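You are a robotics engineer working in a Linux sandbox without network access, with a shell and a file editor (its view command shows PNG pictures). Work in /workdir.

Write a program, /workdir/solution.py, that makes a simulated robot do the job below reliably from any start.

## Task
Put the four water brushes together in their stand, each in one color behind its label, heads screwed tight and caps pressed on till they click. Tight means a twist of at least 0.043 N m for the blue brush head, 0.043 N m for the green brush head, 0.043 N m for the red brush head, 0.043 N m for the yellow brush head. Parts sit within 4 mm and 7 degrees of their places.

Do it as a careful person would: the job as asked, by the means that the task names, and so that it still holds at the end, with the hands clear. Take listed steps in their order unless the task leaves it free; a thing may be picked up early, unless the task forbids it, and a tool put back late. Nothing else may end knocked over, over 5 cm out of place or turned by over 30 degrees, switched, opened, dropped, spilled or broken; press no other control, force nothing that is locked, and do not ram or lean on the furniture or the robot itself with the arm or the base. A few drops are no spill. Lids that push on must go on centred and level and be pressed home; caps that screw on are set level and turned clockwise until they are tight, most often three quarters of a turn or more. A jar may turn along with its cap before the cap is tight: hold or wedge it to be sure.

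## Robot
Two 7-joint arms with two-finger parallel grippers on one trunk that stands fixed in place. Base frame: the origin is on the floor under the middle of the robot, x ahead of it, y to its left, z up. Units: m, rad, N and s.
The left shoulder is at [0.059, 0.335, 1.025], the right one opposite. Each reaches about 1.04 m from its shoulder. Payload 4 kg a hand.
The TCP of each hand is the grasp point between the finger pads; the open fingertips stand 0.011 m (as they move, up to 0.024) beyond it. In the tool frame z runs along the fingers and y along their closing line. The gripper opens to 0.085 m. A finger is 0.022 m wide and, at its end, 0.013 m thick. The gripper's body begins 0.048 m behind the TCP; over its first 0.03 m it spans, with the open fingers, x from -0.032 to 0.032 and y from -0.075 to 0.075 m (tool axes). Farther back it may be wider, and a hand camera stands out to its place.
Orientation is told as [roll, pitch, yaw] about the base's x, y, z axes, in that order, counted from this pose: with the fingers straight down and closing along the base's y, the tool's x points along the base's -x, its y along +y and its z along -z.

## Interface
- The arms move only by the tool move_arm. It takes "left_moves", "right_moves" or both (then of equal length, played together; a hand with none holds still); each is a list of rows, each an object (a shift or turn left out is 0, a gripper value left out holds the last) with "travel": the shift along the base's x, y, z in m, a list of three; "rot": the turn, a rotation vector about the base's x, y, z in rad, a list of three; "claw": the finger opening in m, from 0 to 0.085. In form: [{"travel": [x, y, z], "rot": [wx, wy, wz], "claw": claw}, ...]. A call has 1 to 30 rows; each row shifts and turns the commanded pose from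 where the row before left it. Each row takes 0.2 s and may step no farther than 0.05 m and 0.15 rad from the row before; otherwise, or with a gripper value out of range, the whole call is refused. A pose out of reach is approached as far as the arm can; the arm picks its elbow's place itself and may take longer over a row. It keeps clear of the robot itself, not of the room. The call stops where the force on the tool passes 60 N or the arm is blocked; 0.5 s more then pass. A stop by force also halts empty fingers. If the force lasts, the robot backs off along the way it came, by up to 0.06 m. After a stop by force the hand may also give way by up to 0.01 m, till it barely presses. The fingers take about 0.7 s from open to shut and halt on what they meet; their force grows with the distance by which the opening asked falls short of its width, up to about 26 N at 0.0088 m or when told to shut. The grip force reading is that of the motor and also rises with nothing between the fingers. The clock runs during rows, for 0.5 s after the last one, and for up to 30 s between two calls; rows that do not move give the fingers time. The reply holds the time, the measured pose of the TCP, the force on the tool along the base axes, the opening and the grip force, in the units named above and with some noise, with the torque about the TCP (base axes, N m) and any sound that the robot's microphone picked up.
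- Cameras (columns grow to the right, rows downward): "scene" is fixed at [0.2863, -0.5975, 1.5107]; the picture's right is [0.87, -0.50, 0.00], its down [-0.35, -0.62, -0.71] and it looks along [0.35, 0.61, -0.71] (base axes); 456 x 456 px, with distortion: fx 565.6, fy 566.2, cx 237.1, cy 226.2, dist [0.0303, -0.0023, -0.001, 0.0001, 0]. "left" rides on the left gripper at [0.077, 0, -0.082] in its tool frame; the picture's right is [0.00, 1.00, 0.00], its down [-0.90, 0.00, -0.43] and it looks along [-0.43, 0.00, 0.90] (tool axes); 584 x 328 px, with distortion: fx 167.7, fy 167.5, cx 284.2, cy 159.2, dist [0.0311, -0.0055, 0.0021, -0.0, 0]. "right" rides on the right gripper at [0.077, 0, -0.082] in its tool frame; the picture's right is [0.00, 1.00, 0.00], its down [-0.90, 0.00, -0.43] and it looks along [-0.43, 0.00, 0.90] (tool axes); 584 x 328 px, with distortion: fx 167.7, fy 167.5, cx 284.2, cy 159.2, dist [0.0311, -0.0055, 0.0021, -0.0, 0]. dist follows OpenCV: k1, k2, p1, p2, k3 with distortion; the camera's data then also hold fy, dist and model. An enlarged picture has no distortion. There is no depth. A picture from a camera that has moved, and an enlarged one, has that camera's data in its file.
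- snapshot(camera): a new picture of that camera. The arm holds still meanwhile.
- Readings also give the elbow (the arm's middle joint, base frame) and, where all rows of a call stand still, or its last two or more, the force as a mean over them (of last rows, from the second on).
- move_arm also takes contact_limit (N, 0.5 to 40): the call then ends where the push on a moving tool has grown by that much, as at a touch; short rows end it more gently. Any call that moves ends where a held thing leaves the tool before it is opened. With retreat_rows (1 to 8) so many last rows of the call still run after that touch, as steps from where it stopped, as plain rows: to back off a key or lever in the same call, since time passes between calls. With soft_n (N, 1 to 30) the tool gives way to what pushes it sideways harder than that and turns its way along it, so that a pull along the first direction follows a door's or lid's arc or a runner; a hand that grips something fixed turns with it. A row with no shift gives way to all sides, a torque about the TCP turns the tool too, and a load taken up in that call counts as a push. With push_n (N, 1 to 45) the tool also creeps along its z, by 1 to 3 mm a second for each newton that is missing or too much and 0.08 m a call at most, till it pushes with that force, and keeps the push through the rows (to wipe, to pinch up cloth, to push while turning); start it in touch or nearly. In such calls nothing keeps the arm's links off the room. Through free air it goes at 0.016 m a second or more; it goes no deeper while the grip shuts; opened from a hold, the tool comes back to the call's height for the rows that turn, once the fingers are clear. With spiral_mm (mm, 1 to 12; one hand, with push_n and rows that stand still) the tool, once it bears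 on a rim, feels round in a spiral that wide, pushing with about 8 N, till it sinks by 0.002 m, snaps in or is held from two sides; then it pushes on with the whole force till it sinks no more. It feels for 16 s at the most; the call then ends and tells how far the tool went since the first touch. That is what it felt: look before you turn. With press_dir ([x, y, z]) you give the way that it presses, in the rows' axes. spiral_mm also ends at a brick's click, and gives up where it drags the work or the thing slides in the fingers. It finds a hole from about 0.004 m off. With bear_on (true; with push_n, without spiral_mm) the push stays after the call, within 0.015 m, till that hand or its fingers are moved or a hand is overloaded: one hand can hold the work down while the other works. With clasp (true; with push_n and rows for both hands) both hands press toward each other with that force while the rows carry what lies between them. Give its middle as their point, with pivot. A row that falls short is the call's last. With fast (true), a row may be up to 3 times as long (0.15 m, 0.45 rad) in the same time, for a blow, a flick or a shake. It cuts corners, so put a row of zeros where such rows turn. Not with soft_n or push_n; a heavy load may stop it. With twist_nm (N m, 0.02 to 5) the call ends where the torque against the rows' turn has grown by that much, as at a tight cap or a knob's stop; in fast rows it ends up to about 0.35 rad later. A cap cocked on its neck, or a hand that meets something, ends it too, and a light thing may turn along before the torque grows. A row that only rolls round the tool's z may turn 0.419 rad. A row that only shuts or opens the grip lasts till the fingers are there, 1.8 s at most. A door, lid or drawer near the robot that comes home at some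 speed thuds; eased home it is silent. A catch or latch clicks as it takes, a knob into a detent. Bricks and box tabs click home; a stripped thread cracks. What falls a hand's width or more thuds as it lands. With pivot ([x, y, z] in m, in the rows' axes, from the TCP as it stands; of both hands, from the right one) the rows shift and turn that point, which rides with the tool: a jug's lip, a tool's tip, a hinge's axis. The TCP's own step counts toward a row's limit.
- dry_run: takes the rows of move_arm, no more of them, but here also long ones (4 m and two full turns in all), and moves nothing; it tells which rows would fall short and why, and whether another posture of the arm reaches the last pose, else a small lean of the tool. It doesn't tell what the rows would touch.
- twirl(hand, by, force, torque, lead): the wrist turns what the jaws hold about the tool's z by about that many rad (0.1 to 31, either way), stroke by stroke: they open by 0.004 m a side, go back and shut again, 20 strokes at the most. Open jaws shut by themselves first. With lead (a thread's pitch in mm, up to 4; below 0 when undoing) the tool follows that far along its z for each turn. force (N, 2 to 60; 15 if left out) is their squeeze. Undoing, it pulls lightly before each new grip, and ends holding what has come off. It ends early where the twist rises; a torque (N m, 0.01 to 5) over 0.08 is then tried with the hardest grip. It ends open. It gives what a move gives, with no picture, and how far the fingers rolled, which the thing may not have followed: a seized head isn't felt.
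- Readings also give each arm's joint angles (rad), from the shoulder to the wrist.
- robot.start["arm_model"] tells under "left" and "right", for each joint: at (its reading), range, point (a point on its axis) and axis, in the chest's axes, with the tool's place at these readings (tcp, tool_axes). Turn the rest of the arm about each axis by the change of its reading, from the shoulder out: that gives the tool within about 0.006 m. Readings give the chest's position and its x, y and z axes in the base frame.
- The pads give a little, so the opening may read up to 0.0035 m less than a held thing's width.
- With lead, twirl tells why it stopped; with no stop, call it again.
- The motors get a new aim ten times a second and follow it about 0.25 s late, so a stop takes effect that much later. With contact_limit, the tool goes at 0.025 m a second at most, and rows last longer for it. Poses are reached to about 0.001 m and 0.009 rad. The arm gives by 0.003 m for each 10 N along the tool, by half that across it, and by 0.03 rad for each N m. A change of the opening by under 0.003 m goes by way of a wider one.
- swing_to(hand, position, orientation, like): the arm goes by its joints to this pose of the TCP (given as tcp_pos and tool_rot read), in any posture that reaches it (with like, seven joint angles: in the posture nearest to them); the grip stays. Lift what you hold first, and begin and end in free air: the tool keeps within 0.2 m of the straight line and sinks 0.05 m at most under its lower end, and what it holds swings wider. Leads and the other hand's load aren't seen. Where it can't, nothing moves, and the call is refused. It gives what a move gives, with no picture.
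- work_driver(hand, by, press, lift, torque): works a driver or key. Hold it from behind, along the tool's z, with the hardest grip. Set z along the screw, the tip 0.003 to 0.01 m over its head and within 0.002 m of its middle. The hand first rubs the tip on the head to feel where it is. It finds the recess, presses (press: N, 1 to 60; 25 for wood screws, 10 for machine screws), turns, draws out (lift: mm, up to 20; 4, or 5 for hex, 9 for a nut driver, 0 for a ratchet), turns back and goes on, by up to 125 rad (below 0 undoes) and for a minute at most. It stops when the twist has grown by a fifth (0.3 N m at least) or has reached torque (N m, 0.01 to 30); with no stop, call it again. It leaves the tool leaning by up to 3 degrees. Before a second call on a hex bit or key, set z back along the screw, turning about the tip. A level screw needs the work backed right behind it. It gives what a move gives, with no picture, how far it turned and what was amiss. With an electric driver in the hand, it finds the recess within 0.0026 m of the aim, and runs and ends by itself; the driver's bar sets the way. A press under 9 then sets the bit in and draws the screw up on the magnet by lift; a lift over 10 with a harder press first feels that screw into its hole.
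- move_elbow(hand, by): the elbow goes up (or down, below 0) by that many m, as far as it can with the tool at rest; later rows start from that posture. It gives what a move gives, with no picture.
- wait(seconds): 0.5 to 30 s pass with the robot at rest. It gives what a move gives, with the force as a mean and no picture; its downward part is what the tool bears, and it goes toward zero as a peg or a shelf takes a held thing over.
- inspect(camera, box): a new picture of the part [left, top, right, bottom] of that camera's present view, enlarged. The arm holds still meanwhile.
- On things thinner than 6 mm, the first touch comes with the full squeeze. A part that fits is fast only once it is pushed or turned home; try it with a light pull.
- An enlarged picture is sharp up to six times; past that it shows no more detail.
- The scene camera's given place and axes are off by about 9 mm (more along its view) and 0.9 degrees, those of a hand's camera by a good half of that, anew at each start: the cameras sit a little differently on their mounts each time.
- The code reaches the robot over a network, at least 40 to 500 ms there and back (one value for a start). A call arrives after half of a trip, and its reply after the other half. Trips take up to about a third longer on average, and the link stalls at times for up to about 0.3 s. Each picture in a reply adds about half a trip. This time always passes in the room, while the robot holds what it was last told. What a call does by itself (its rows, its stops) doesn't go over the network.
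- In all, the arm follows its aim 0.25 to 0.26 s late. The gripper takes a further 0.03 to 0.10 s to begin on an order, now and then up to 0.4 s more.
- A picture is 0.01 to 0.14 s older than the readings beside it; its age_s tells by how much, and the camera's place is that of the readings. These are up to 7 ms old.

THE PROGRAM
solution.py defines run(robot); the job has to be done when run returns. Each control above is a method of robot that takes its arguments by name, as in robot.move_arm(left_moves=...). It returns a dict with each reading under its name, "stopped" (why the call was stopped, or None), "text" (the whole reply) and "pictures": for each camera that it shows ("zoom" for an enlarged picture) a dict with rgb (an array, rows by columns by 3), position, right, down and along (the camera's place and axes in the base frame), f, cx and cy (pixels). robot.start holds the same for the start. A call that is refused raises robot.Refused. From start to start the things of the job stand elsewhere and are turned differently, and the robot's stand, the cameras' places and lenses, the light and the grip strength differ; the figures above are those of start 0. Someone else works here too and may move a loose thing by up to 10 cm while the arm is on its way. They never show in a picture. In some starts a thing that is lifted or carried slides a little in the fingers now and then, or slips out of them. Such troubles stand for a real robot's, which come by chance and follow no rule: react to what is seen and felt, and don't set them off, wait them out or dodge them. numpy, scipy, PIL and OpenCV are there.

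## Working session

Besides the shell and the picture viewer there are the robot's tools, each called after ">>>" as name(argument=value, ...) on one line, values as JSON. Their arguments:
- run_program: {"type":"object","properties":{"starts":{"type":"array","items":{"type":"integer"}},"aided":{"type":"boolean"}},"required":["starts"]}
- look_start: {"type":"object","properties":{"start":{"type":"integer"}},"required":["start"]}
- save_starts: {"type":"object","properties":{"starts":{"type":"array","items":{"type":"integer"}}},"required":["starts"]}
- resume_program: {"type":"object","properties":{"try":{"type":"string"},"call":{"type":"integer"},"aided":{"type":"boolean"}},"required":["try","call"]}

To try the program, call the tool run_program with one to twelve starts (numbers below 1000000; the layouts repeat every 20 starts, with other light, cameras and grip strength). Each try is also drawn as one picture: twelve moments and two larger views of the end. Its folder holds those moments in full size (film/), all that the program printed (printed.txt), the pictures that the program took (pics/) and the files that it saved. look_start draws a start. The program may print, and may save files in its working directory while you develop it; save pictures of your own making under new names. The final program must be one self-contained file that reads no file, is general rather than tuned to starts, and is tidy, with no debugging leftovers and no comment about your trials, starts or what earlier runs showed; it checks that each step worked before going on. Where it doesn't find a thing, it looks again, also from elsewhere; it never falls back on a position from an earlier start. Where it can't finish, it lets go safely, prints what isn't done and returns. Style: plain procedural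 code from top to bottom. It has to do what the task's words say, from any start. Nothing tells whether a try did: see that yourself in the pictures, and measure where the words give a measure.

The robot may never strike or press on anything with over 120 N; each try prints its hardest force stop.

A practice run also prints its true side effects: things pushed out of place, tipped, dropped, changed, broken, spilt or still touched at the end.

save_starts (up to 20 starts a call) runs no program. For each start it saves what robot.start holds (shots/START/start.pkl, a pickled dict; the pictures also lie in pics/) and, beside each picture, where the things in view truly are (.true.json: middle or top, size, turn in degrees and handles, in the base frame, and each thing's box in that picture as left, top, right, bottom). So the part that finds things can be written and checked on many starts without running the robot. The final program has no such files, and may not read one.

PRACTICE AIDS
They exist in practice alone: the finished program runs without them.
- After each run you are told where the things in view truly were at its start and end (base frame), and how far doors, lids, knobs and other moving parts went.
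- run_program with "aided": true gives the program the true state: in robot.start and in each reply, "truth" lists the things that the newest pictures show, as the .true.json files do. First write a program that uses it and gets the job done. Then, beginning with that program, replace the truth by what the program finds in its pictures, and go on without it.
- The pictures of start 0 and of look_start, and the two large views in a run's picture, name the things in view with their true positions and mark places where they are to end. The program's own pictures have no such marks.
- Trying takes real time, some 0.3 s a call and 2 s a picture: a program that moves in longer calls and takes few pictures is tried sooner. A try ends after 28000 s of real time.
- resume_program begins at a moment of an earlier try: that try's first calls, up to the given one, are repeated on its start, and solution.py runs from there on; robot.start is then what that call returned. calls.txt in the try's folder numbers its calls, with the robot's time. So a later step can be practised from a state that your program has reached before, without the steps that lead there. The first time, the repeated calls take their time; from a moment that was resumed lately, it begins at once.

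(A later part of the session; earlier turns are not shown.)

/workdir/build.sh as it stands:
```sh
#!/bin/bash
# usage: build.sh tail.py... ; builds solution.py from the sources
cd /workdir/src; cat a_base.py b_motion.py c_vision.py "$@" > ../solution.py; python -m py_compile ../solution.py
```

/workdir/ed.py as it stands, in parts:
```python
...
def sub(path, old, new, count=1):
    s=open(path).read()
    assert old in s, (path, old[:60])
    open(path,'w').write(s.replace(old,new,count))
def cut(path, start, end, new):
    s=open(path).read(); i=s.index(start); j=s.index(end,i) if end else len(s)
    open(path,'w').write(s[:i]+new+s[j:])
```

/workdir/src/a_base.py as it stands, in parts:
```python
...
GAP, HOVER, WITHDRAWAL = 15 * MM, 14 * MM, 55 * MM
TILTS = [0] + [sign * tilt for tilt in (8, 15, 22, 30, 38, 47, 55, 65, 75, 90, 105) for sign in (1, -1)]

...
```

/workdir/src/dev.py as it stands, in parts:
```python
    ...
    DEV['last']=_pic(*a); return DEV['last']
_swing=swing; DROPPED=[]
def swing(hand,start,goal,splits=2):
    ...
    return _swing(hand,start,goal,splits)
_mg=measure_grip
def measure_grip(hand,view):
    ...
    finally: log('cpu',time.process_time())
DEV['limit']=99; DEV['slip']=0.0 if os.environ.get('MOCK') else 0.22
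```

```bash
cd /workdir; sed -n 1,340p src/d_task.py
```

```text
# ---------------------------------------------------------------- finding the parts

def hand_near(point):
    return "left" if point[1] > SCENE["stand"][0][1] else "right"


def middle_of(part):
    return place(part["pose"], COLOUR_MIDDLE[part["kind"]] * UP)


def stands(pose):
    return pose[1][2, 2] > 0.5


def end_agreement(view, kind, colour, pose):
    """How well a picture shows what tells a part's ends apart: its neck, its ferrule or its ring."""
    pieces = body(kind) if kind == "cap" else body(kind, SHAFT[kind] + 2 * MM)[1:]
    return agreement(view, colour, pieces, pose, 1 if kind == "barrel" else 2)


def fit_part(views, kind, colour, pose):
    """Fits a standing or lying part, and sets it onto the table, a board or the stand if it is about that high."""
    pieces, view = body(kind), views[0]
    jobs = [(each, colour, pieces) for each in views]
    middle = place(pose, COLOUR_MIDDLE[kind] * UP)
    ray, spin = unit(middle - eye(view)[0]), 10 * UP * (not stands(pose))
    pose = fit_pose(jobs, pose, [3 * MM * AHEAD, 3 * MM * ACROSS, 15 * MM * ray], spin, 4 * MM, middle)
    foot = place(pose, pieces[0][1])[:, 2].min() - SCENE["table"]
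    level = min((0, BOARD, RESTS if kind == "barrel" else 0, STAND_HEIGHT), key=lambda height: abs(height - foot))
    floats = abs(level - foot) > 4 * MM and foot > 0
    if not floats:
        pose = shifted(pose, ray * (level - foot) / ray[2])
        pose = fit_pose(jobs, pose, [MM * AHEAD, MM * ACROSS], spin / 4, MM)
        foot = BOARD if level == RESTS else level
    score = np.mean([agreement(each, colour, pieces, pose) for each in views]) - 0.1 * floats
    rank = score + 0.3 * np.mean([end_agreement(each, kind, colour, pose) for each in views])
    return {"kind": kind, "colour": colour, "pose": pose, "floor": SCENE["table"] + foot, "score": score, "rank": rank}


def fit_either_way(views, kind, colour, pose):
    """Fits a part; a lying one is also tried with its ends swapped."""
    poses = [pose, compose(pose, (SHAFT[kind] * UP, turn(ACROSS, 180)))][:1 if stands(pose) else 2]
    return max((fit_part(views, kind, colour, each) for each in poses), key=lambda part: part["rank"])


def explain_patch(view, colour, middle, bearing, image):
    """The part, standing or lying, that explains a patch of colour best."""
    painted = view["paint"][colour] > 0.5
    rotations = [np.eye(3)] + [turn(UP, bearing + 90 + extra) @ turn(AHEAD, 90) for extra in range(0, 360, 30)]
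    guesses = []
    for kind, rotation in itertools.product(KINDS[STACKED[colour]:], rotations):
        height = SCENE["table"] + BOARD + max(COLOUR_MIDDLE[kind] * rotation[2, 2], WIDTH[kind] / 2)
        point = on_level(view, project(view, middle), height)
        guesses.append((kind, (point - COLOUR_MIDDLE[kind] * rotation[:, 2], rotation)))

    def overlap(guess):
        covered = draw(view, body(guess[0]), guess[1]) == 1
        return (covered & painted).sum() / (covered | image).sum()

    likely = sorted(guesses, key=overlap)[-5:]
    return max((fit_part([view], kind, colour, pose) for kind, pose in likely), key=lambda part: part["rank"])


def level_distance(a, b):
    return np.linalg.norm((a - b)[:2])


def spot_parts(view, centre, radius):
    """Replaces what is known of the loose parts around a point by what a picture shows there."""
    found, explained = [], np.zeros_like(view["glare"])
    for colour in COLOURS:
        taken = project(view, place(SCENE["stand"], [(SCENE["slots"][colour], y, MM) for y in (LABEL_Y, HOLE_Y)]))
        patches = blobs(view, colour, SCENE["table"] + 0.022, 3.5 * MM) if STACKED[colour] < 3 else []
        for middle, length, bearing, image in sorted(patches, key=lambda patch: -patch[3].sum()):
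            if (level_distance(middle, centre) < radius + 0.012 and 0.012 < length < 0.13
                    and not mask_at(image, taken).any() and explained[image].mean() < 0.3):
                part = explain_patch(view, colour, middle, bearing, image)
                if part["score"] > 0.3:
                    found.append(part)
                    explained |= draw(view, body(part["kind"]), part["pose"]) % 3 > 0
    LOOSE[:] = found + [part for part in LOOSE if level_distance(middle_of(part), centre) > radius
                        and all(level_distance(middle_of(part), middle_of(new)) > 0.018 for new in found)]
    return found


def likeliest(name, parts):
    """Those of the parts that have the wanted colour, first the ones that look most like the wanted kind."""
    kind, colour = name
    return sorted((part for part in parts if part["colour"] == colour),
                  key=lambda part: -part["score"] - 0.3 * (part["kind"] == kind) - (part["kind"] == kind == "barrel"))


def make_room(hand, point):
    if level_distance(tool_pose(OTHER[hand])[0], point) < 0.22:
        park(OTHER[hand])


def survey(hand, point, bearing=180):
    """Looks over the table around a point and gives the parts that show there."""
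    point = np.array([*point[:2], SCENE["table"] + BOARD])
    make_room(hand, point)
    rim = np.array([direction(angle) for angle in range(0, 360, 45)])
    look(hand, [point, *point + 0.1 * rim], around(bearing), 50, 0.29)
    return spot_parts(picture(hand, [*point + 0.17 * rim, *point + 0.14 * rim + 0.05 * UP], 0.0), point, 0.18)


def examine(name, point, attempt):
    """Looks closely around a point; gives the hand, its view and the wanted part if that is there."""
    either = abs(point[1] - SCENE["stand"][0][1]) < 0.15
    hand = OTHER[hand_near(point)] if either and attempt % 3 == 2 else hand_near(point)
    make_room(hand, point)
    look(hand, [point, *point + 0.035 * CORNERS], around(180 + 50 * wrap(attempt, 3)), 50, 0.18)
    for guess in likeliest(name, spot_parts(picture(hand, [point], 0.095), point, 0.08)):
        view = picture(hand, [middle_of(guess)], LENGTH[name[0]] / 2 + 0.025)
        for part in likeliest(name, spot_parts(view, middle_of(guess), 0.02)):
            if part["kind"] == name[0] and part["score"] > 0.55:
                return hand, view, part
    return None


def find_part(name, attempt):
    """Looks for a loose part where it was last seen, then around there, then all over the table."""
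    known = [middle_of(part) for part in likeliest(name, LOOSE)[:1]]
    offsets = [(-0.04, 0, 0)] + [(x, side * y, 0) for x, y in ((0, 0.3), (0.2, 0.34), (0, 0.52)) for side in (-1, 1)]
    elsewhere = sorted(SCENE["stand"][0] + offsets, key=lambda point: sum(level_distance(point, k) for k in known))
    if known and (found := examine(name, known[0], attempt)):
        return found
    for point in known + elsewhere if SCENE["missed"].count(name) < 4 else ():
        for guess in likeliest(name, survey(hand_near(point), point, 180 + 40 * wrap(attempt, 3)))[:3]:
            if found := examine(name, middle_of(guess), attempt):
                return found
    SCENE["missed"].append(name)
    raise Setback("it is not to be seen")


# ---------------------------------------------------------------- choosing a grip and picking up

def holding(kind, yaw, tilt):
    """The tool's pose in the frame of a part that it holds with the lower end free."""
    rotation = attitude(yaw, tilt)
    tool = (-rotation @ PADS, rotation)
    return shifted(tool, (FREE_END[kind] - lowest(tool, hand_boxes(WIDTH[kind])[:2])) * UP)


def tool_for(point, grip, yaw):
    """The tool's pose in which the part in it is upright with its bottom at the point."""
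    rotation = turn(UP, yaw - yaw_of(grip[1].T)) @ grip[1].T
    return point - rotation @ grip[0], rotation


def is_steep(grip):
    """Whether the tool leans so far from the part's axis that it cannot work round it."""
    return grip[1][2, 2] > -0.75


def crowding(hand, tool):
    """The angle by which the wrist is off the direction that leaves most room for the other hand."""
    return abs(wrap(azimuth(wrist_of(tool) - tool[0]) - 180 + 60 * SIDE[hand]))


def yaws_at_stand(hand, kind, colour, grip):
    """The yaws in which the hand can put a part into its place: a clockwise run to screw in, or else the best one."""
    boxes, balls = hand_boxes(WIDTH[kind] + GAP), obstacles(colour)
    row = azimuth(SCENE["stand"][1][:, 0])
    runs = [[]]
    for yaw in row + np.arange(450, -270, -180 if kind == "barrel" else -10):
        before, home, over = (tool_for(socket(colour, SEAT[kind] + height)[0], grip, angle)
                              for angle, height in ((yaw + 10 * (kind != "barrel"), 0), (yaw, 0), (yaw, WITHDRAWAL)))
        if (in_reach(hand, before, home, over) and lowest(home, boxes) > SCENE["table"] + 0.012
                and clearance(home, boxes, balls) > 3 * MM):
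            runs[-1].append(yaw)
        elif runs[-1]:
            runs.append([])
    if is_steep(grip) or kind == "barrel":
        inner = [yaw for run in runs for yaw in (run if kind == "barrel" else run[1:-1])]
        return sorted(inner, key=lambda yaw: round(crowding(hand, tool_for(0 * UP, grip, yaw))))[:1]
    run = max(runs, key=len)
    spare = max(0, len(run) - 20 if kind == "head" else len(run) - 1)
    return run[spare // 2:len(run) - (spare + 1) // 2]


def placing_cost(hand, kind, colour, tilt):
    """How awkward it is to put a part into its place with this tilt of the tool."""
    grip = inverse(holding(kind, 90, tilt))
    yaws = yaws_at_stand(hand, kind, colour, grip)
    if not yaws:
        return np.inf
    tool = tool_for(socket(colour, SEAT[kind])[0], grip, yaws[0])
    cost = abs(tilt) / 25 + max(0, 25 - posture(hand, tool)[4]) / 15
    if kind != "barrel" and is_steep(grip):
        return cost + 5 + crowding(hand, tool) / 40
    return cost + (min(20 / len(yaws), 5) if kind == "head" else 0)


def peg_risk(view, part, tool):
    """From 0 to 1: how much it looks as if a peg stood where the fingers go."""
    if part["kind"] == "barrel" or lowest(tool, hand_boxes(0.03)) > part["floor"] + 0.016:
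        return 0.0
    tips = place(tool, 0.02 * UP)
    ground = (np.array([*tips[:2], part["floor"]]), turn(UP, yaw_of(tool[1])))
    spots = [[(x, side * y, z) for z in (0.004, 0.007, 0.01)]
             for x in np.linspace(-0.013, 0.013, 11) for y in np.linspace(0.008, 0.03, 9) for side in (-1, 1)]
    suspect = np.where(draw(view, body(part["kind"]), part["pose"]) % 3 > 0, 0.2, view["wood"])
    return mask_at(suspect, project(view, place(ground, spots)).reshape(-1, 2)).reshape(-1, 3).min(axis=1).max()


def square_grips(hand, part):
    """Tool poses with the jaws square to a part as (cost, tool); makeshift ones only serve to lay it elsewhere."""
    kind, standing = part["kind"], stands(part["pose"])
    boxes = hand_boxes(WIDTH[kind])
    for tilt in TILTS + [120, -120, 135, -135]:
        yaws = [yaw for yaw in (range(0, 360, 10) if standing and kind != "barrel" else (90, 270))
                if (part["pose"][1] @ attitude(yaw, tilt))[2, 2] < -0.65]
        placing = placing_cost(hand, kind, part["colour"], tilt) if yaws and tilt in TILTS else np.inf
        for yaw in yaws:
            rotation = attitude(yaw, tilt)
            choices = [(min(placing, MAKESHIFT - 1), holding(kind, yaw, tilt))] if placing < np.inf else []
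            for share in () if standing else np.linspace(-0.1, 1.1, 9):
                cost = MAKESHIFT + 2 * abs(share - 0.5) + abs(abs(tilt) - 90) / 45
                choices.append((cost, (share * SHAFT[kind] * UP - rotation @ PADS, rotation)))
            for cost, tool in choices:
                tool = compose(part["pose"], tool)
                tool = shifted(tool, max(0, part["floor"] + 1.5 * MM - lowest(tool, boxes[:2])) * UP)
                if lowest(tool, boxes[4:]) > part["floor"] + 0.014:
                    yield cost, tool


def choose_grip(hand, part, view=None, tried=()):
    """The part with the best way to pick it up, or None. Jaws that come askew turn a lying part square."""
    kind, balls, now = part["kind"], obstacles(part), posture(hand, tool_pose(hand))
    skews = (0,) if stands(part["pose"]) else (0, 20, -20) if kind == "head" else (0, 20, -20, 40, -40)
    least, best = np.inf, None
    for awkwardness, square in sorted(square_grips(hand, part), key=lambda grip: grip[0]):
        pads = place(square, PADS)
        for skew in skews:
            tool = (pads + turn(UP, skew) @ (square[0] - pads), turn(UP, skew) @ square[1])
            cost = max(awkwardness, MAKESHIFT * (abs(skew) > 20)) + abs(skew) / 8
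            if cost > least or not in_reach(hand, tool, shifted(tool, WITHDRAWAL * UP)):
                continue
            opening = WIDTH[kind] + GAP + (abs(skew) / 40) ** 2 * 18 * MM
            room, joints = clearance(tool, hand_boxes(opening), balls), posture(hand, tool)
            likeness = sum(max(0, 1 - np.linalg.norm(pads - place(old, PADS)) / 0.02)
                           * (tool[1][:, 1] @ old[1][:, 1]) ** 2 for old in tried)
            cost += ((max(0, 0.008 - room) / 0.003) ** 2 + 12 * likeness + 6 * (peg_risk(view, part, tool) if view else 0)
                     + max(0, 25 - joints[4]) / 15 + abs(joints - now).max() / 300)
            if room > -0.004 and cost < least:
                least, best = cost, dict(part, tool=tool, opening=opening, grip=compose(inverse(square), part["pose"]),
                                         makeshift=awkwardness >= MAKESHIFT or abs(skew) > 20)
    return best


def hover_over(hand, tool, opening):
    set_opening(hand, opening)
    if not travel(hand, shifted(tool, WITHDRAWAL * UP)):
        raise Setback(f"the {hand} hand finds no way to it")


def close_on(hand, part):
    """Comes down around a part and shuts the fingers; if they are stopped just short, the grip is a makeshift."""
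    kind, tool = part["kind"], part["tool"]
    if move_to(hand, shifted(tool, MM * UP), 0.01, may_stop=True, contact_limit=4)["stopped"]:
        short = tool_pose(hand)[0][2] - tool[0][2] + 0.5 * MM
        part.update(grip=shifted(part["grip"], -short * tool[1][2]), makeshift=part["makeshift"] or short > 3 * MM)
        tool = shifted(tool, short * UP)
    if lowest(tool, hand_boxes(WIDTH[kind])[:2]) < middle_of(part)[2] + 2.5 * MM:
        settle(hand, tool, 0.7 * MM)
        set_opening(hand, 0.0)
        if THICKNESS[kind] - 4 * MM < READINGS[hand + "_width"] < WIDTH[kind] + 2 * MM:
            LOAD[hand] = part
            return
    let_go(hand, part["opening"])
    raise Setback("the fingers did not get hold of it")


def let_go(hand, opening):
    set_opening(hand, opening)
    move_by(hand, WITHDRAWAL * UP, 0.02)


def still_there(view, part):
    expected = (draw(view, body(part["kind"]), part["pose"]) == 1) & ~view["glare"]
    return view["paint"][part["colour"]][expected].sum() >= 0.35 * expected.sum()


def approach(hand, part, view):
    """Hovers over the best grip on a part; the look from there may correct the part's pose and so the grip."""
    tried = SCENE["tried grips"]
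    for _ in range(3):
        chosen = choose_grip(hand, part, view, tried)
        if chosen is None:
            raise Setback(f"the {hand} hand finds no grip on it")
        SCENE["tried grips"] = tried + [chosen["tool"]]
        hover_over(hand, chosen["tool"], chosen["opening"])
        from_above = picture(hand, [middle_of(part)], LENGTH[part["kind"]] / 2 + 0.01)
        if not still_there(from_above, part):
            raise Setback("it has been moved")
        part.update(fit_either_way([view, from_above], part["kind"], part["colour"], part["pose"]))
        if np.linalg.norm(part["pose"][0] - chosen["pose"][0]) < 2.5 * MM:
            return chosen
    raise Setback("it is not to be made out")


def fetch(name, attempt):
    """Finds a loose part and lifts it; tells with which hand."""
    hand, view, part = find_part(name, attempt)
    held = approach(hand, part, view)
    close_on(hand, held)
    if READINGS[hand + "_width"] < WIDTH[held["kind"]] - 3 * MM:
        # A barrel that lay on its narrow side is laid down aslant, so that it tips onto its broad side.
        held.update(grip=compose(held["grip"], (0 * UP, turn(UP, 30))), makeshift=True)
    LOOSE[:] = [other for other in LOOSE if other is not part]
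    SCENE["tried grips"] = []
    move_by(hand, 0.03 * UP, 0.01)
    return hand


def free_spots(hand):
    """Where the part in a hand can rest on that hand's board or before the stand, as (part, tool); the best first."""
    part, boxes, balls = LOAD[hand], bulk(hand), obstacles()
    offsets = sorted(itertools.product(np.linspace(-0.07, 0.07, 5), repeat=2), key=lambda offset: np.hypot(*offset))
    spots = [(*SCENE[hand + " board"][:2] + offset, SCENE["table"] + BOARD) for offset in offsets]
    spots += [(*SCENE["stand"][0][:2] + (-0.1, aside), SCENE["table"]) for aside in (0, 0.05, -0.05)]
    for choosy, spot in itertools.product((True, False), np.array(spots)):
        for yaw in sorted(range(-180, 180, 30), key=abs):
            rotation = turn(UP, yaw) @ part["pose"][1]
            pose = (spot - rotation[:, 2] * LENGTH[part["kind"]] / 2, rotation)
            pose = shifted(pose, (spot[2] - place(pose, body(part["kind"])[0][1])[:, 2].min()) * UP)
            tool, laid = compose(pose, inverse(part["grip"])), loose_part(part, pose, spot[2])
            if in_reach(hand, tool, shifted(tool, WITHDRAWAL * UP)) and clearance(tool, boxes, balls) > 0.012:
                if not choosy or (regrip := choose_grip(hand, laid)) and not regrip["makeshift"]:
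                    yield laid, shifted(tool, max(0, spot[2] - lowest(tool, boxes[:-1])) * UP)
                    break


def put_down(hand):
    """Sets the part in a hand down on a free spot; it goes on to the next if it feels something under it."""
    spots = ((laid, tool) for laid, tool in itertools.islice(free_spots(hand), 20)
             if travel(hand, shifted(tool, 0.03 * UP)))
```

```bash
cd /workdir; sed -n 341,700p src/d_task.py
```

```text
    for count, (laid, tool) in enumerate(spots):
        move_to(hand, shifted(tool, -2 * MM * UP), 0.005, may_stop=True, contact_limit=3)
        if tool_pose(hand)[0][2] < tool[0][2] + 4 * MM or count == 4:
            LOOSE.append(laid)
            let_go(hand, WIDTH[laid["kind"]] + GAP)
            return
    raise Setback(f"the {hand} hand finds no place to put it down")


# ---------------------------------------------------------------- watching the stand

def locate(views, kind, colour):
    """The pose of a part in the stand, and how well the views show it."""
    pieces = body(kind, 36 * MM * (kind == "barrel"))
    jobs = [(view, colour, pieces) for view in views]
    poses = [fit_pose(jobs, socket(colour, SEAT[kind] + height), np.diag([0.7, 0.7, 3]) * MM, np.eye(3)[:2], 3 * MM,
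                      socket(colour)[0]) for height in (0, 7 * MM, 14 * MM)]
    return max(((pose, min(agreement(view, colour, pieces, pose) for view in views)) for pose in poses),
               key=lambda fitted: fitted[1])


def count_parts(view, colour):
    most = min([KINDS.index(part["kind"]) for part in LOAD.values() if part and part["colour"] == colour] + [3])
    return next((count for count in range(most, 0, -1) if locate([view], KINDS[count - 1], colour)[1] > 0.45), 0)


def stack_points(colour, kind):
    """Where a part is held over its place, what it goes onto, its top, and the ends of the labels near it."""
    heights = (MOUTH[kind] + HOVER, max(SEAT[kind] - 0.01, MOUTH["barrel"] + HOVER),
               max(MOUTH[kind] + HOVER + 0.025, SEAT[kind] + LENGTH[kind]))
    slots = [slot for slot in SLOTS if abs(slot - SCENE["slots"][colour]) < 0.07]
    labels = place(SCENE["stand"], [(slot + end, LABEL_Y, 0) for slot in slots for end in (-LABEL[0], LABEL[0])])
    return [*(socket(colour, height)[0] for height in heights), *labels]


def check_stack(hand, colour, aside=0):
    """Looks at a colour's hole from the front and counts its parts; a surprise needs a second look to be believed."""
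    counts = [STACKED[colour]]
    for extra in (0, 25, -25, 12, -12):
        points = stack_points(colour, KINDS[min(STACKED[colour], 2)])
        look(hand, points, around(180 - SIDE[hand] * (25 - extra) + aside), 26, 0.19)
        view = picture(hand, points, 0.01)
        if not fit_stand([view], 6 * MM):
            find_stand(hand)
            continue
        counts.append(count_parts(view, colour))
        if counts[-1] in counts[:-1]:
            STACKED[colour] = counts[-1]
            DONE.difference_update((kind, colour) for kind in KINDS[counts[-1]:])
            return view
    raise Setback("the stand is not to be made out")


def watch(hand, kind, colour, grip, yaws, attempt):
    """Brings the other hand's camera to where it sees a part between this hand's fingers."""
    watcher, off_jaws = OTHER[hand], 30 if kind == "head" else 0
    bearings = sorted(180 - SIDE[watcher] * np.arange(25, 110, 10),
                      key=lambda bearing: abs(abs(wrap(bearing - yaws[0] - 90, 180)) - off_jaws))
    reserved = [tool_for(socket(colour, height)[0], grip, yaw) for yaw in yaws[::3] + yaws[-1:]
                for height in (MOUTH[kind] + HOVER, SEAT[kind], SEAT[kind] + WITHDRAWAL)]
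    elevation = 16 if kind == "barrel" else 11
    look(watcher, stack_points(colour, kind), np.roll(bearings, -2 * attempt), elevation, 0.19, reserved)


def watch_picture(hand, kind, colour):
    return picture(OTHER[hand], stack_points(colour, kind), 0.014)


# ---------------------------------------------------------------- putting a part in its place

def measure_grip(hand, side_view):
    """Finds how the part lies between the pads, where it may have slid, from the side and from the hand itself."""
    part, tool = LOAD[hand], tool_pose(hand)
    pieces, pose = body(part["kind"]), compose(tool, part["grip"])
    views = [side_view, picture(hand, place(pose, [0 * UP, SHAFT[part["kind"]] * UP]), 0.016)]
    pose = fit_pose([(view, part["colour"], pieces) for view in views], pose, (tool[1] * [3, 0.2, 3]).T * MM,
                    6 * tool[1][:, 1], 5 * MM, place(tool, PADS))
    if np.mean([agreement(view, part["colour"], pieces, pose) for view in views]) < 0.3:
        raise Setback("it is not to be made out between the fingers")
    part["grip"] = compose(inverse(tool), pose)


def aim(hand, first_view, attempt):
    """Brings the part in the hand just over its place; gives that point and the yaws to work in."""
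    part = LOAD[hand]
    kind, colour, first_attempt = part["kind"], part["colour"], part.setdefault("held since", attempt)
    for _ in range(3):
        yaws = yaws_at_stand(hand, kind, colour, part["grip"])
        if part["makeshift"] or not yaws or attempt > first_attempt + 2:
            put_down(hand)
            raise Setback("it was laid down for a better grip")
        watch(hand, kind, colour, part["grip"], yaws, attempt)
        if not travel(hand, tool_for(socket(colour, MOUTH[kind] + HOVER)[0], part["grip"], yaws[0])):
            raise Setback(f"the {hand} hand finds no way to the stand")
        views = [first_view, watch_picture(hand, kind, colour)]
        if not fit_stand(views, 2 * MM) and kind == "barrel":
            raise Setback("the stand has shifted")
        expected = place(tool_pose(hand), part["grip"][0])
        measure_grip(hand, views[1])
        if np.linalg.norm(place(tool_pose(hand), part["grip"][0]) - expected) < 3 * MM:
            break
    mouth = socket(colour, MOUTH[kind])[0]
    if kind != "barrel":
        below = KINDS[KINDS.index(kind) - 1]
        pose, score = locate(views, below, colour)
        if score < 0.4:
            raise Setback(f"the {below} is not to be made out")
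        mouth = place(pose, (MOUTH[kind] - SEAT[below]) * UP)
    move_to(hand, tool_for(mouth + 3 * MM * UP, part["grip"], yaws[0]), 0.01, may_stop=True, contact_limit=4)
    settle(hand, tool_for(mouth + 2 * MM * UP, part["grip"], yaws[0]), 0.55 * MM)
    return mouth, yaws


def held_bottom(hand):
    return place(tool_pose(hand), LOAD[hand]["grip"][0])


def press(hand, force, rows, **options):
    return play(hand, [{}] * rows, may_stop=True, push_n=force, press_dir=[0, 0, -1], **options)


def enter(hand, mouth):
    """Lowers the part in the hand until it is caught in its place, or else lifts it again."""
    kind = LOAD[hand]["kind"]

    def caught():
        return mouth[2] - held_bottom(hand)[2] > CAUGHT[kind]

    if kind != "head":
        move_by(hand, (SEAT[kind] - MOUTH[kind] + 4 * MM) * UP, 0.004, may_stop=True, contact_limit=4)
    if not caught():
        press(hand, 4, 10)
    if not caught():
        press(hand, 8, 2, spiral_mm=3)
    if not caught():
        move_by(hand, (mouth[2] + HOVER - held_bottom(hand)[2]) * UP, 0.01)
        raise Setback("it did not go into its place")


def take_hold(hand, kind, colour, first_view, attempt):
    """Grips a part that is in its place but not yet home; gives the yaws to work in."""
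    tilt = min(TILTS, key=lambda tilt: placing_cost(hand, kind, colour, tilt))
    grip = inverse(holding(kind, 90, tilt))
    yaws = yaws_at_stand(hand, kind, colour, grip)
    if not yaws:
        raise Setback(f"the {hand} hand does not reach it")
    watch(hand, kind, colour, grip, yaws, attempt)
    views = [first_view, watch_picture(hand, kind, colour)]
    fit_stand(views, 2 * MM)
    pose = locate(views, kind, colour)[0]
    part = {"kind": kind, "colour": colour, "pose": pose, "grip": grip, "makeshift": False,
            "tool": tool_for(pose[0], grip, yaws[0]), "opening": WIDTH[kind] + GAP}
    hover_over(hand, part["tool"], part["opening"])
    close_on(hand, part)
    return yaws


def swivel(hand, centre, degrees, step, **options):
    """Turns the tool about the vertical through a point; tells whether that was stopped."""
    count = int(abs(degrees) / step) + 1
    rows = [{"rot": [0, 0, np.radians(degrees) / count]}] * count
    return play(hand, rows, may_stop=True, pivot=(centre - tool_pose(hand)[0]).tolist(), **options)["stopped"]


def twist(hand, centre, count):
    """The mean torque on the tool about the vertical through a point."""
    replies = [call("wait", seconds=0.5) for _ in range(count)]
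    arm = tool_pose(hand)[0] - centre
    return np.mean([reply[hand + "_wrist_torque"][2] + np.cross(arm, reply[hand + "_mean force"])[2]
                    for reply in replies])


def snug(hand):
    """Turns the head on in small steps, then the whole brush square again; gives the torque that was reached."""
    centre = held_bottom(hand)
    for _ in range(12):
        if (torque := twist(hand, centre, 2)) > 2.3 * TIGHT and (torque := twist(hand, centre, 5)) > 2.1 * TIGHT:
            break
        swivel(hand, centre, -2, 3)
    else:
        torque = twist(hand, centre, 6)
    swivel(hand, centre, PLAY + 1 + np.clip(torque, 0, 0.18) / SPRING, 3)
    return torque


def screw(hand, yaws):
    """Turns the head clockwise, stroke by stroke, until it is tight; one that jams high up is turned back."""
    part, stroke = LOAD[hand], yaws[0] - yaws[-1]
    axis, seat = held_bottom(hand), socket(part["colour"], SEAT["head"])[0][2]
    if stroke < 30:
        raise Setback("it needs another grip to be turned")
    for _ in range(int(2000 / stroke) + 1):
        stopped = swivel(hand, held_bottom(hand), -stroke, 8.4, twist_nm=2 * TIGHT, push_n=2.5, press_dir=[0, 0, -1])
        axis[2] = max(held_bottom(hand)[2], seat)
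        if not stopped:
            set_opening(hand, WIDTH["head"] + GAP)
        elif axis[2] < seat + 2.5 * MM:
            torque = snug(hand)
            set_opening(hand, WIDTH["head"] + GAP)
            if torque - twist(hand, axis, 6) > 1.6 * TIGHT:
                return
        swivel(hand, axis, (yaws[0] - yaw_of(tool_pose(hand)[1]) + 90) % 360 - 90, 22, fast=True)
        settle(hand, tool_for(axis, part["grip"], yaws[0]), 0.8 * MM)
        set_opening(hand, 0.0)
        LOAD[hand] = part
    raise Setback("it does not get tight")


def press_home(hand):
    """Presses a barrel to the floor of its hole, or a cap on until it clicks."""
    kind, colour = LOAD[hand]["kind"], LOAD[hand]["colour"]
    forces, tolerance = ((5,), 3 * MM) if kind == "barrel" else ((7, 12, 18), MM)
    for force in forces:
        heard = press(hand, force, 7)["text"]
        if "snap" in heard or "click" in heard:
            return
    if held_bottom(hand)[2] > socket(colour, SEAT[kind] + tolerance)[0][2]:
        raise Setback("it does not go home")


def check_home(hand, kind, colour):
    """Looks whether a part that was let go stays in its place."""
    view = watch_picture(hand, kind, colour)
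    fit_stand([view], 3 * MM)
    pose, score = locate([view], kind, colour)
    if score < 0.45:
        pose, score = locate([check_stack(hand, colour)], kind, colour)
    if score < 0.45 or pose[0][2] > socket(colour, SEAT[kind] + 7 * MM)[0][2]:
        raise Setback("it does not look home")


def mount(kind, colour, attempt):
    """Puts a part into its place, fastens it, and looks whether it is home."""
    name, level = (kind, colour), KINDS.index(kind)
    points = [middle_of(part) for part in likeliest(name, LOOSE)] + [socket(colour)[0]]
    hand = next((side for side in SIDE if LOAD[side]), hand_near(points[0]))
    view = check_stack(OTHER[hand] if LOAD[hand] else hand, colour, 15 * wrap(attempt, 3))
    if STACKED[colour] < level:
        raise Setback("the part under it is missing")
    if STACKED[colour] == level:
        hand = hand if LOAD[hand] else fetch(name, attempt)
        mouth, yaws = aim(hand, view, attempt)
        enter(hand, mouth)
        STACKED[colour] += 1
    else:
        yaws = take_hold(hand, kind, colour, view, attempt)
    try:
        if kind == "head":
            screw(hand, yaws)
        else:
            press_home(hand)
    finally:
        let_go(hand, WIDTH[kind] + GAP)
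    check_home(hand, kind, colour)
    DONE.add(name)


# ---------------------------------------------------------------- the whole job

def begin(robot):
    ROBOT["link"] = robot
    READINGS.update(robot.start)
    SCENE.update({"table": 0.76, "tried grips": [], "missed": []})
    STACKED.update(dict.fromkeys(COLOURS, 0))
    for hand in SIDE:
        shoulder = robot.start["arm_model"][hand]["point"][1]
        ROBOT[hand + " shoulder"] = robot.start["chest position"] + shoulder @ np.array(robot.start["chest axes"])
        MOUNT[hand], LOAD[hand] = np.zeros(7), None


def get_bearings():
    """Finds the stand, calibrates both cameras on its labels and looks over the parts on either side."""
    for hand in SIDE:
        set_opening(hand, WIDTH["barrel"] + GAP)
    park("right")
    find_stand("left")
    for hand in SIDE:
        calibrate(hand)
        point = SCENE["stand"][0] + 0.3 * SIDE[hand] * ACROSS
        SCENE[hand + " board"] = np.mean([point] + [middle_of(part) for part in survey(hand, point)], axis=0)


def complete(kind, colour):
    """Tries to get one part home, and leaves the hands empty."""
    below = [(lower, colour) for lower in KINDS[:KINDS.index(kind)]]
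    for attempt in range(10):
        if (kind, colour) not in DONE and DONE.issuperset(below):
            try:
                mount(kind, colour, attempt)
            except Setback as setback:
                print(f"{colour} {kind}: {setback}")
    for hand in SIDE:
        if LOAD[hand] is not None:
            put_down(hand)


def assemble():
    """Mounts all parts, the farthest hole first, looks the brushes over, and makes up once for what is missing."""
    order = sorted(COLOURS, key=lambda colour: -socket(colour)[0][1])
    for _ in range(2):
        for kind in KINDS:
            for colour in reversed(order) if kind == "barrel" else order:
                complete(kind, colour)
        for colour in reversed(order):
            check_stack("right", colour)
        if len(DONE) == len(KINDS) * len(COLOURS):
            return


def clear_away(hand):
    """Puts down what a hand still holds and takes it out of the way."""
    if LOAD[hand] is not None:
        put_down(hand)
    park(hand)


def run(robot):
    begin(robot)
    try:
        get_bearings()
        assemble()
    except (Setback, robot.Refused) as setback:
        print(f"Stopping: {setback}")
    for hand in SIDE:
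        try:
            clear_away(hand)
        except (Setback, robot.Refused) as setback:
            print(f"The {hand} hand stays where it is: {setback}")
    missing = [f"{colour} {kind}" for kind in KINDS for colour in COLOURS if (kind, colour) not in DONE]
    print("Not done: " + ", ".join(missing) if missing else "All four brushes are together.")
```

```bash
cd /workdir; grep -l "FORCED" runs/0*/log.txt 2>/dev/null | head; python - <<'E'
from ed import *
cut(dev,"_swing=swing; DROPPED=[]","_mg=measure_grip","")
sub(dev,"DEV['limit']=99; DEV['slip']=0.0 if os.environ.get('MOCK') else 0.22","DEV['limit']=99")
sub(a,"65, 75, 90, 105)","65, 75, 88, 105)")
E
cat ed.py; grep -n "FORCED\|_mg\b\|slip" src/dev.py; ./build.sh d_task.py dev.py; cp -r src src_019; ls runs | tail -30; df -h . | tail -1
```

```text
a='/workdir/src/a_base.py'; b='/workdir/src/b_motion.py'; c='/workdir/src/c_vision.py'; d='/workdir/src/d_task.py'; dev='/workdir/src/dev.py'; mock='/workdir/mock.py'
def sub(path, old, new, count=1):
    s=open(path).read()
    assert old in s, (path, old[:60])
    open(path,'w').write(s.replace(old,new,count))
def cut(path, start, end, new):
    s=open(path).read(); i=s.index(start); j=s.index(end,i) if end else len(s)
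    open(path,'w').write(s[:i]+new+s[j:])
62:_mg=measure_grip
65:    try: _mg(hand,view)
014_start4
014_start5
015_start0
015_start1
015_start11
015_start4
015_start5
015_start7
016_start11
017_start11
018_start10
018_start11
018_start12
018_start13
018_start14
018_start15
018_start16
018_start2
018_start3
018_start6
018_start8
018_start9
m0
m1
m11
m18
m2
m4
m5
m7
/dev/vda        252G  2.7G   79G   4% /
```

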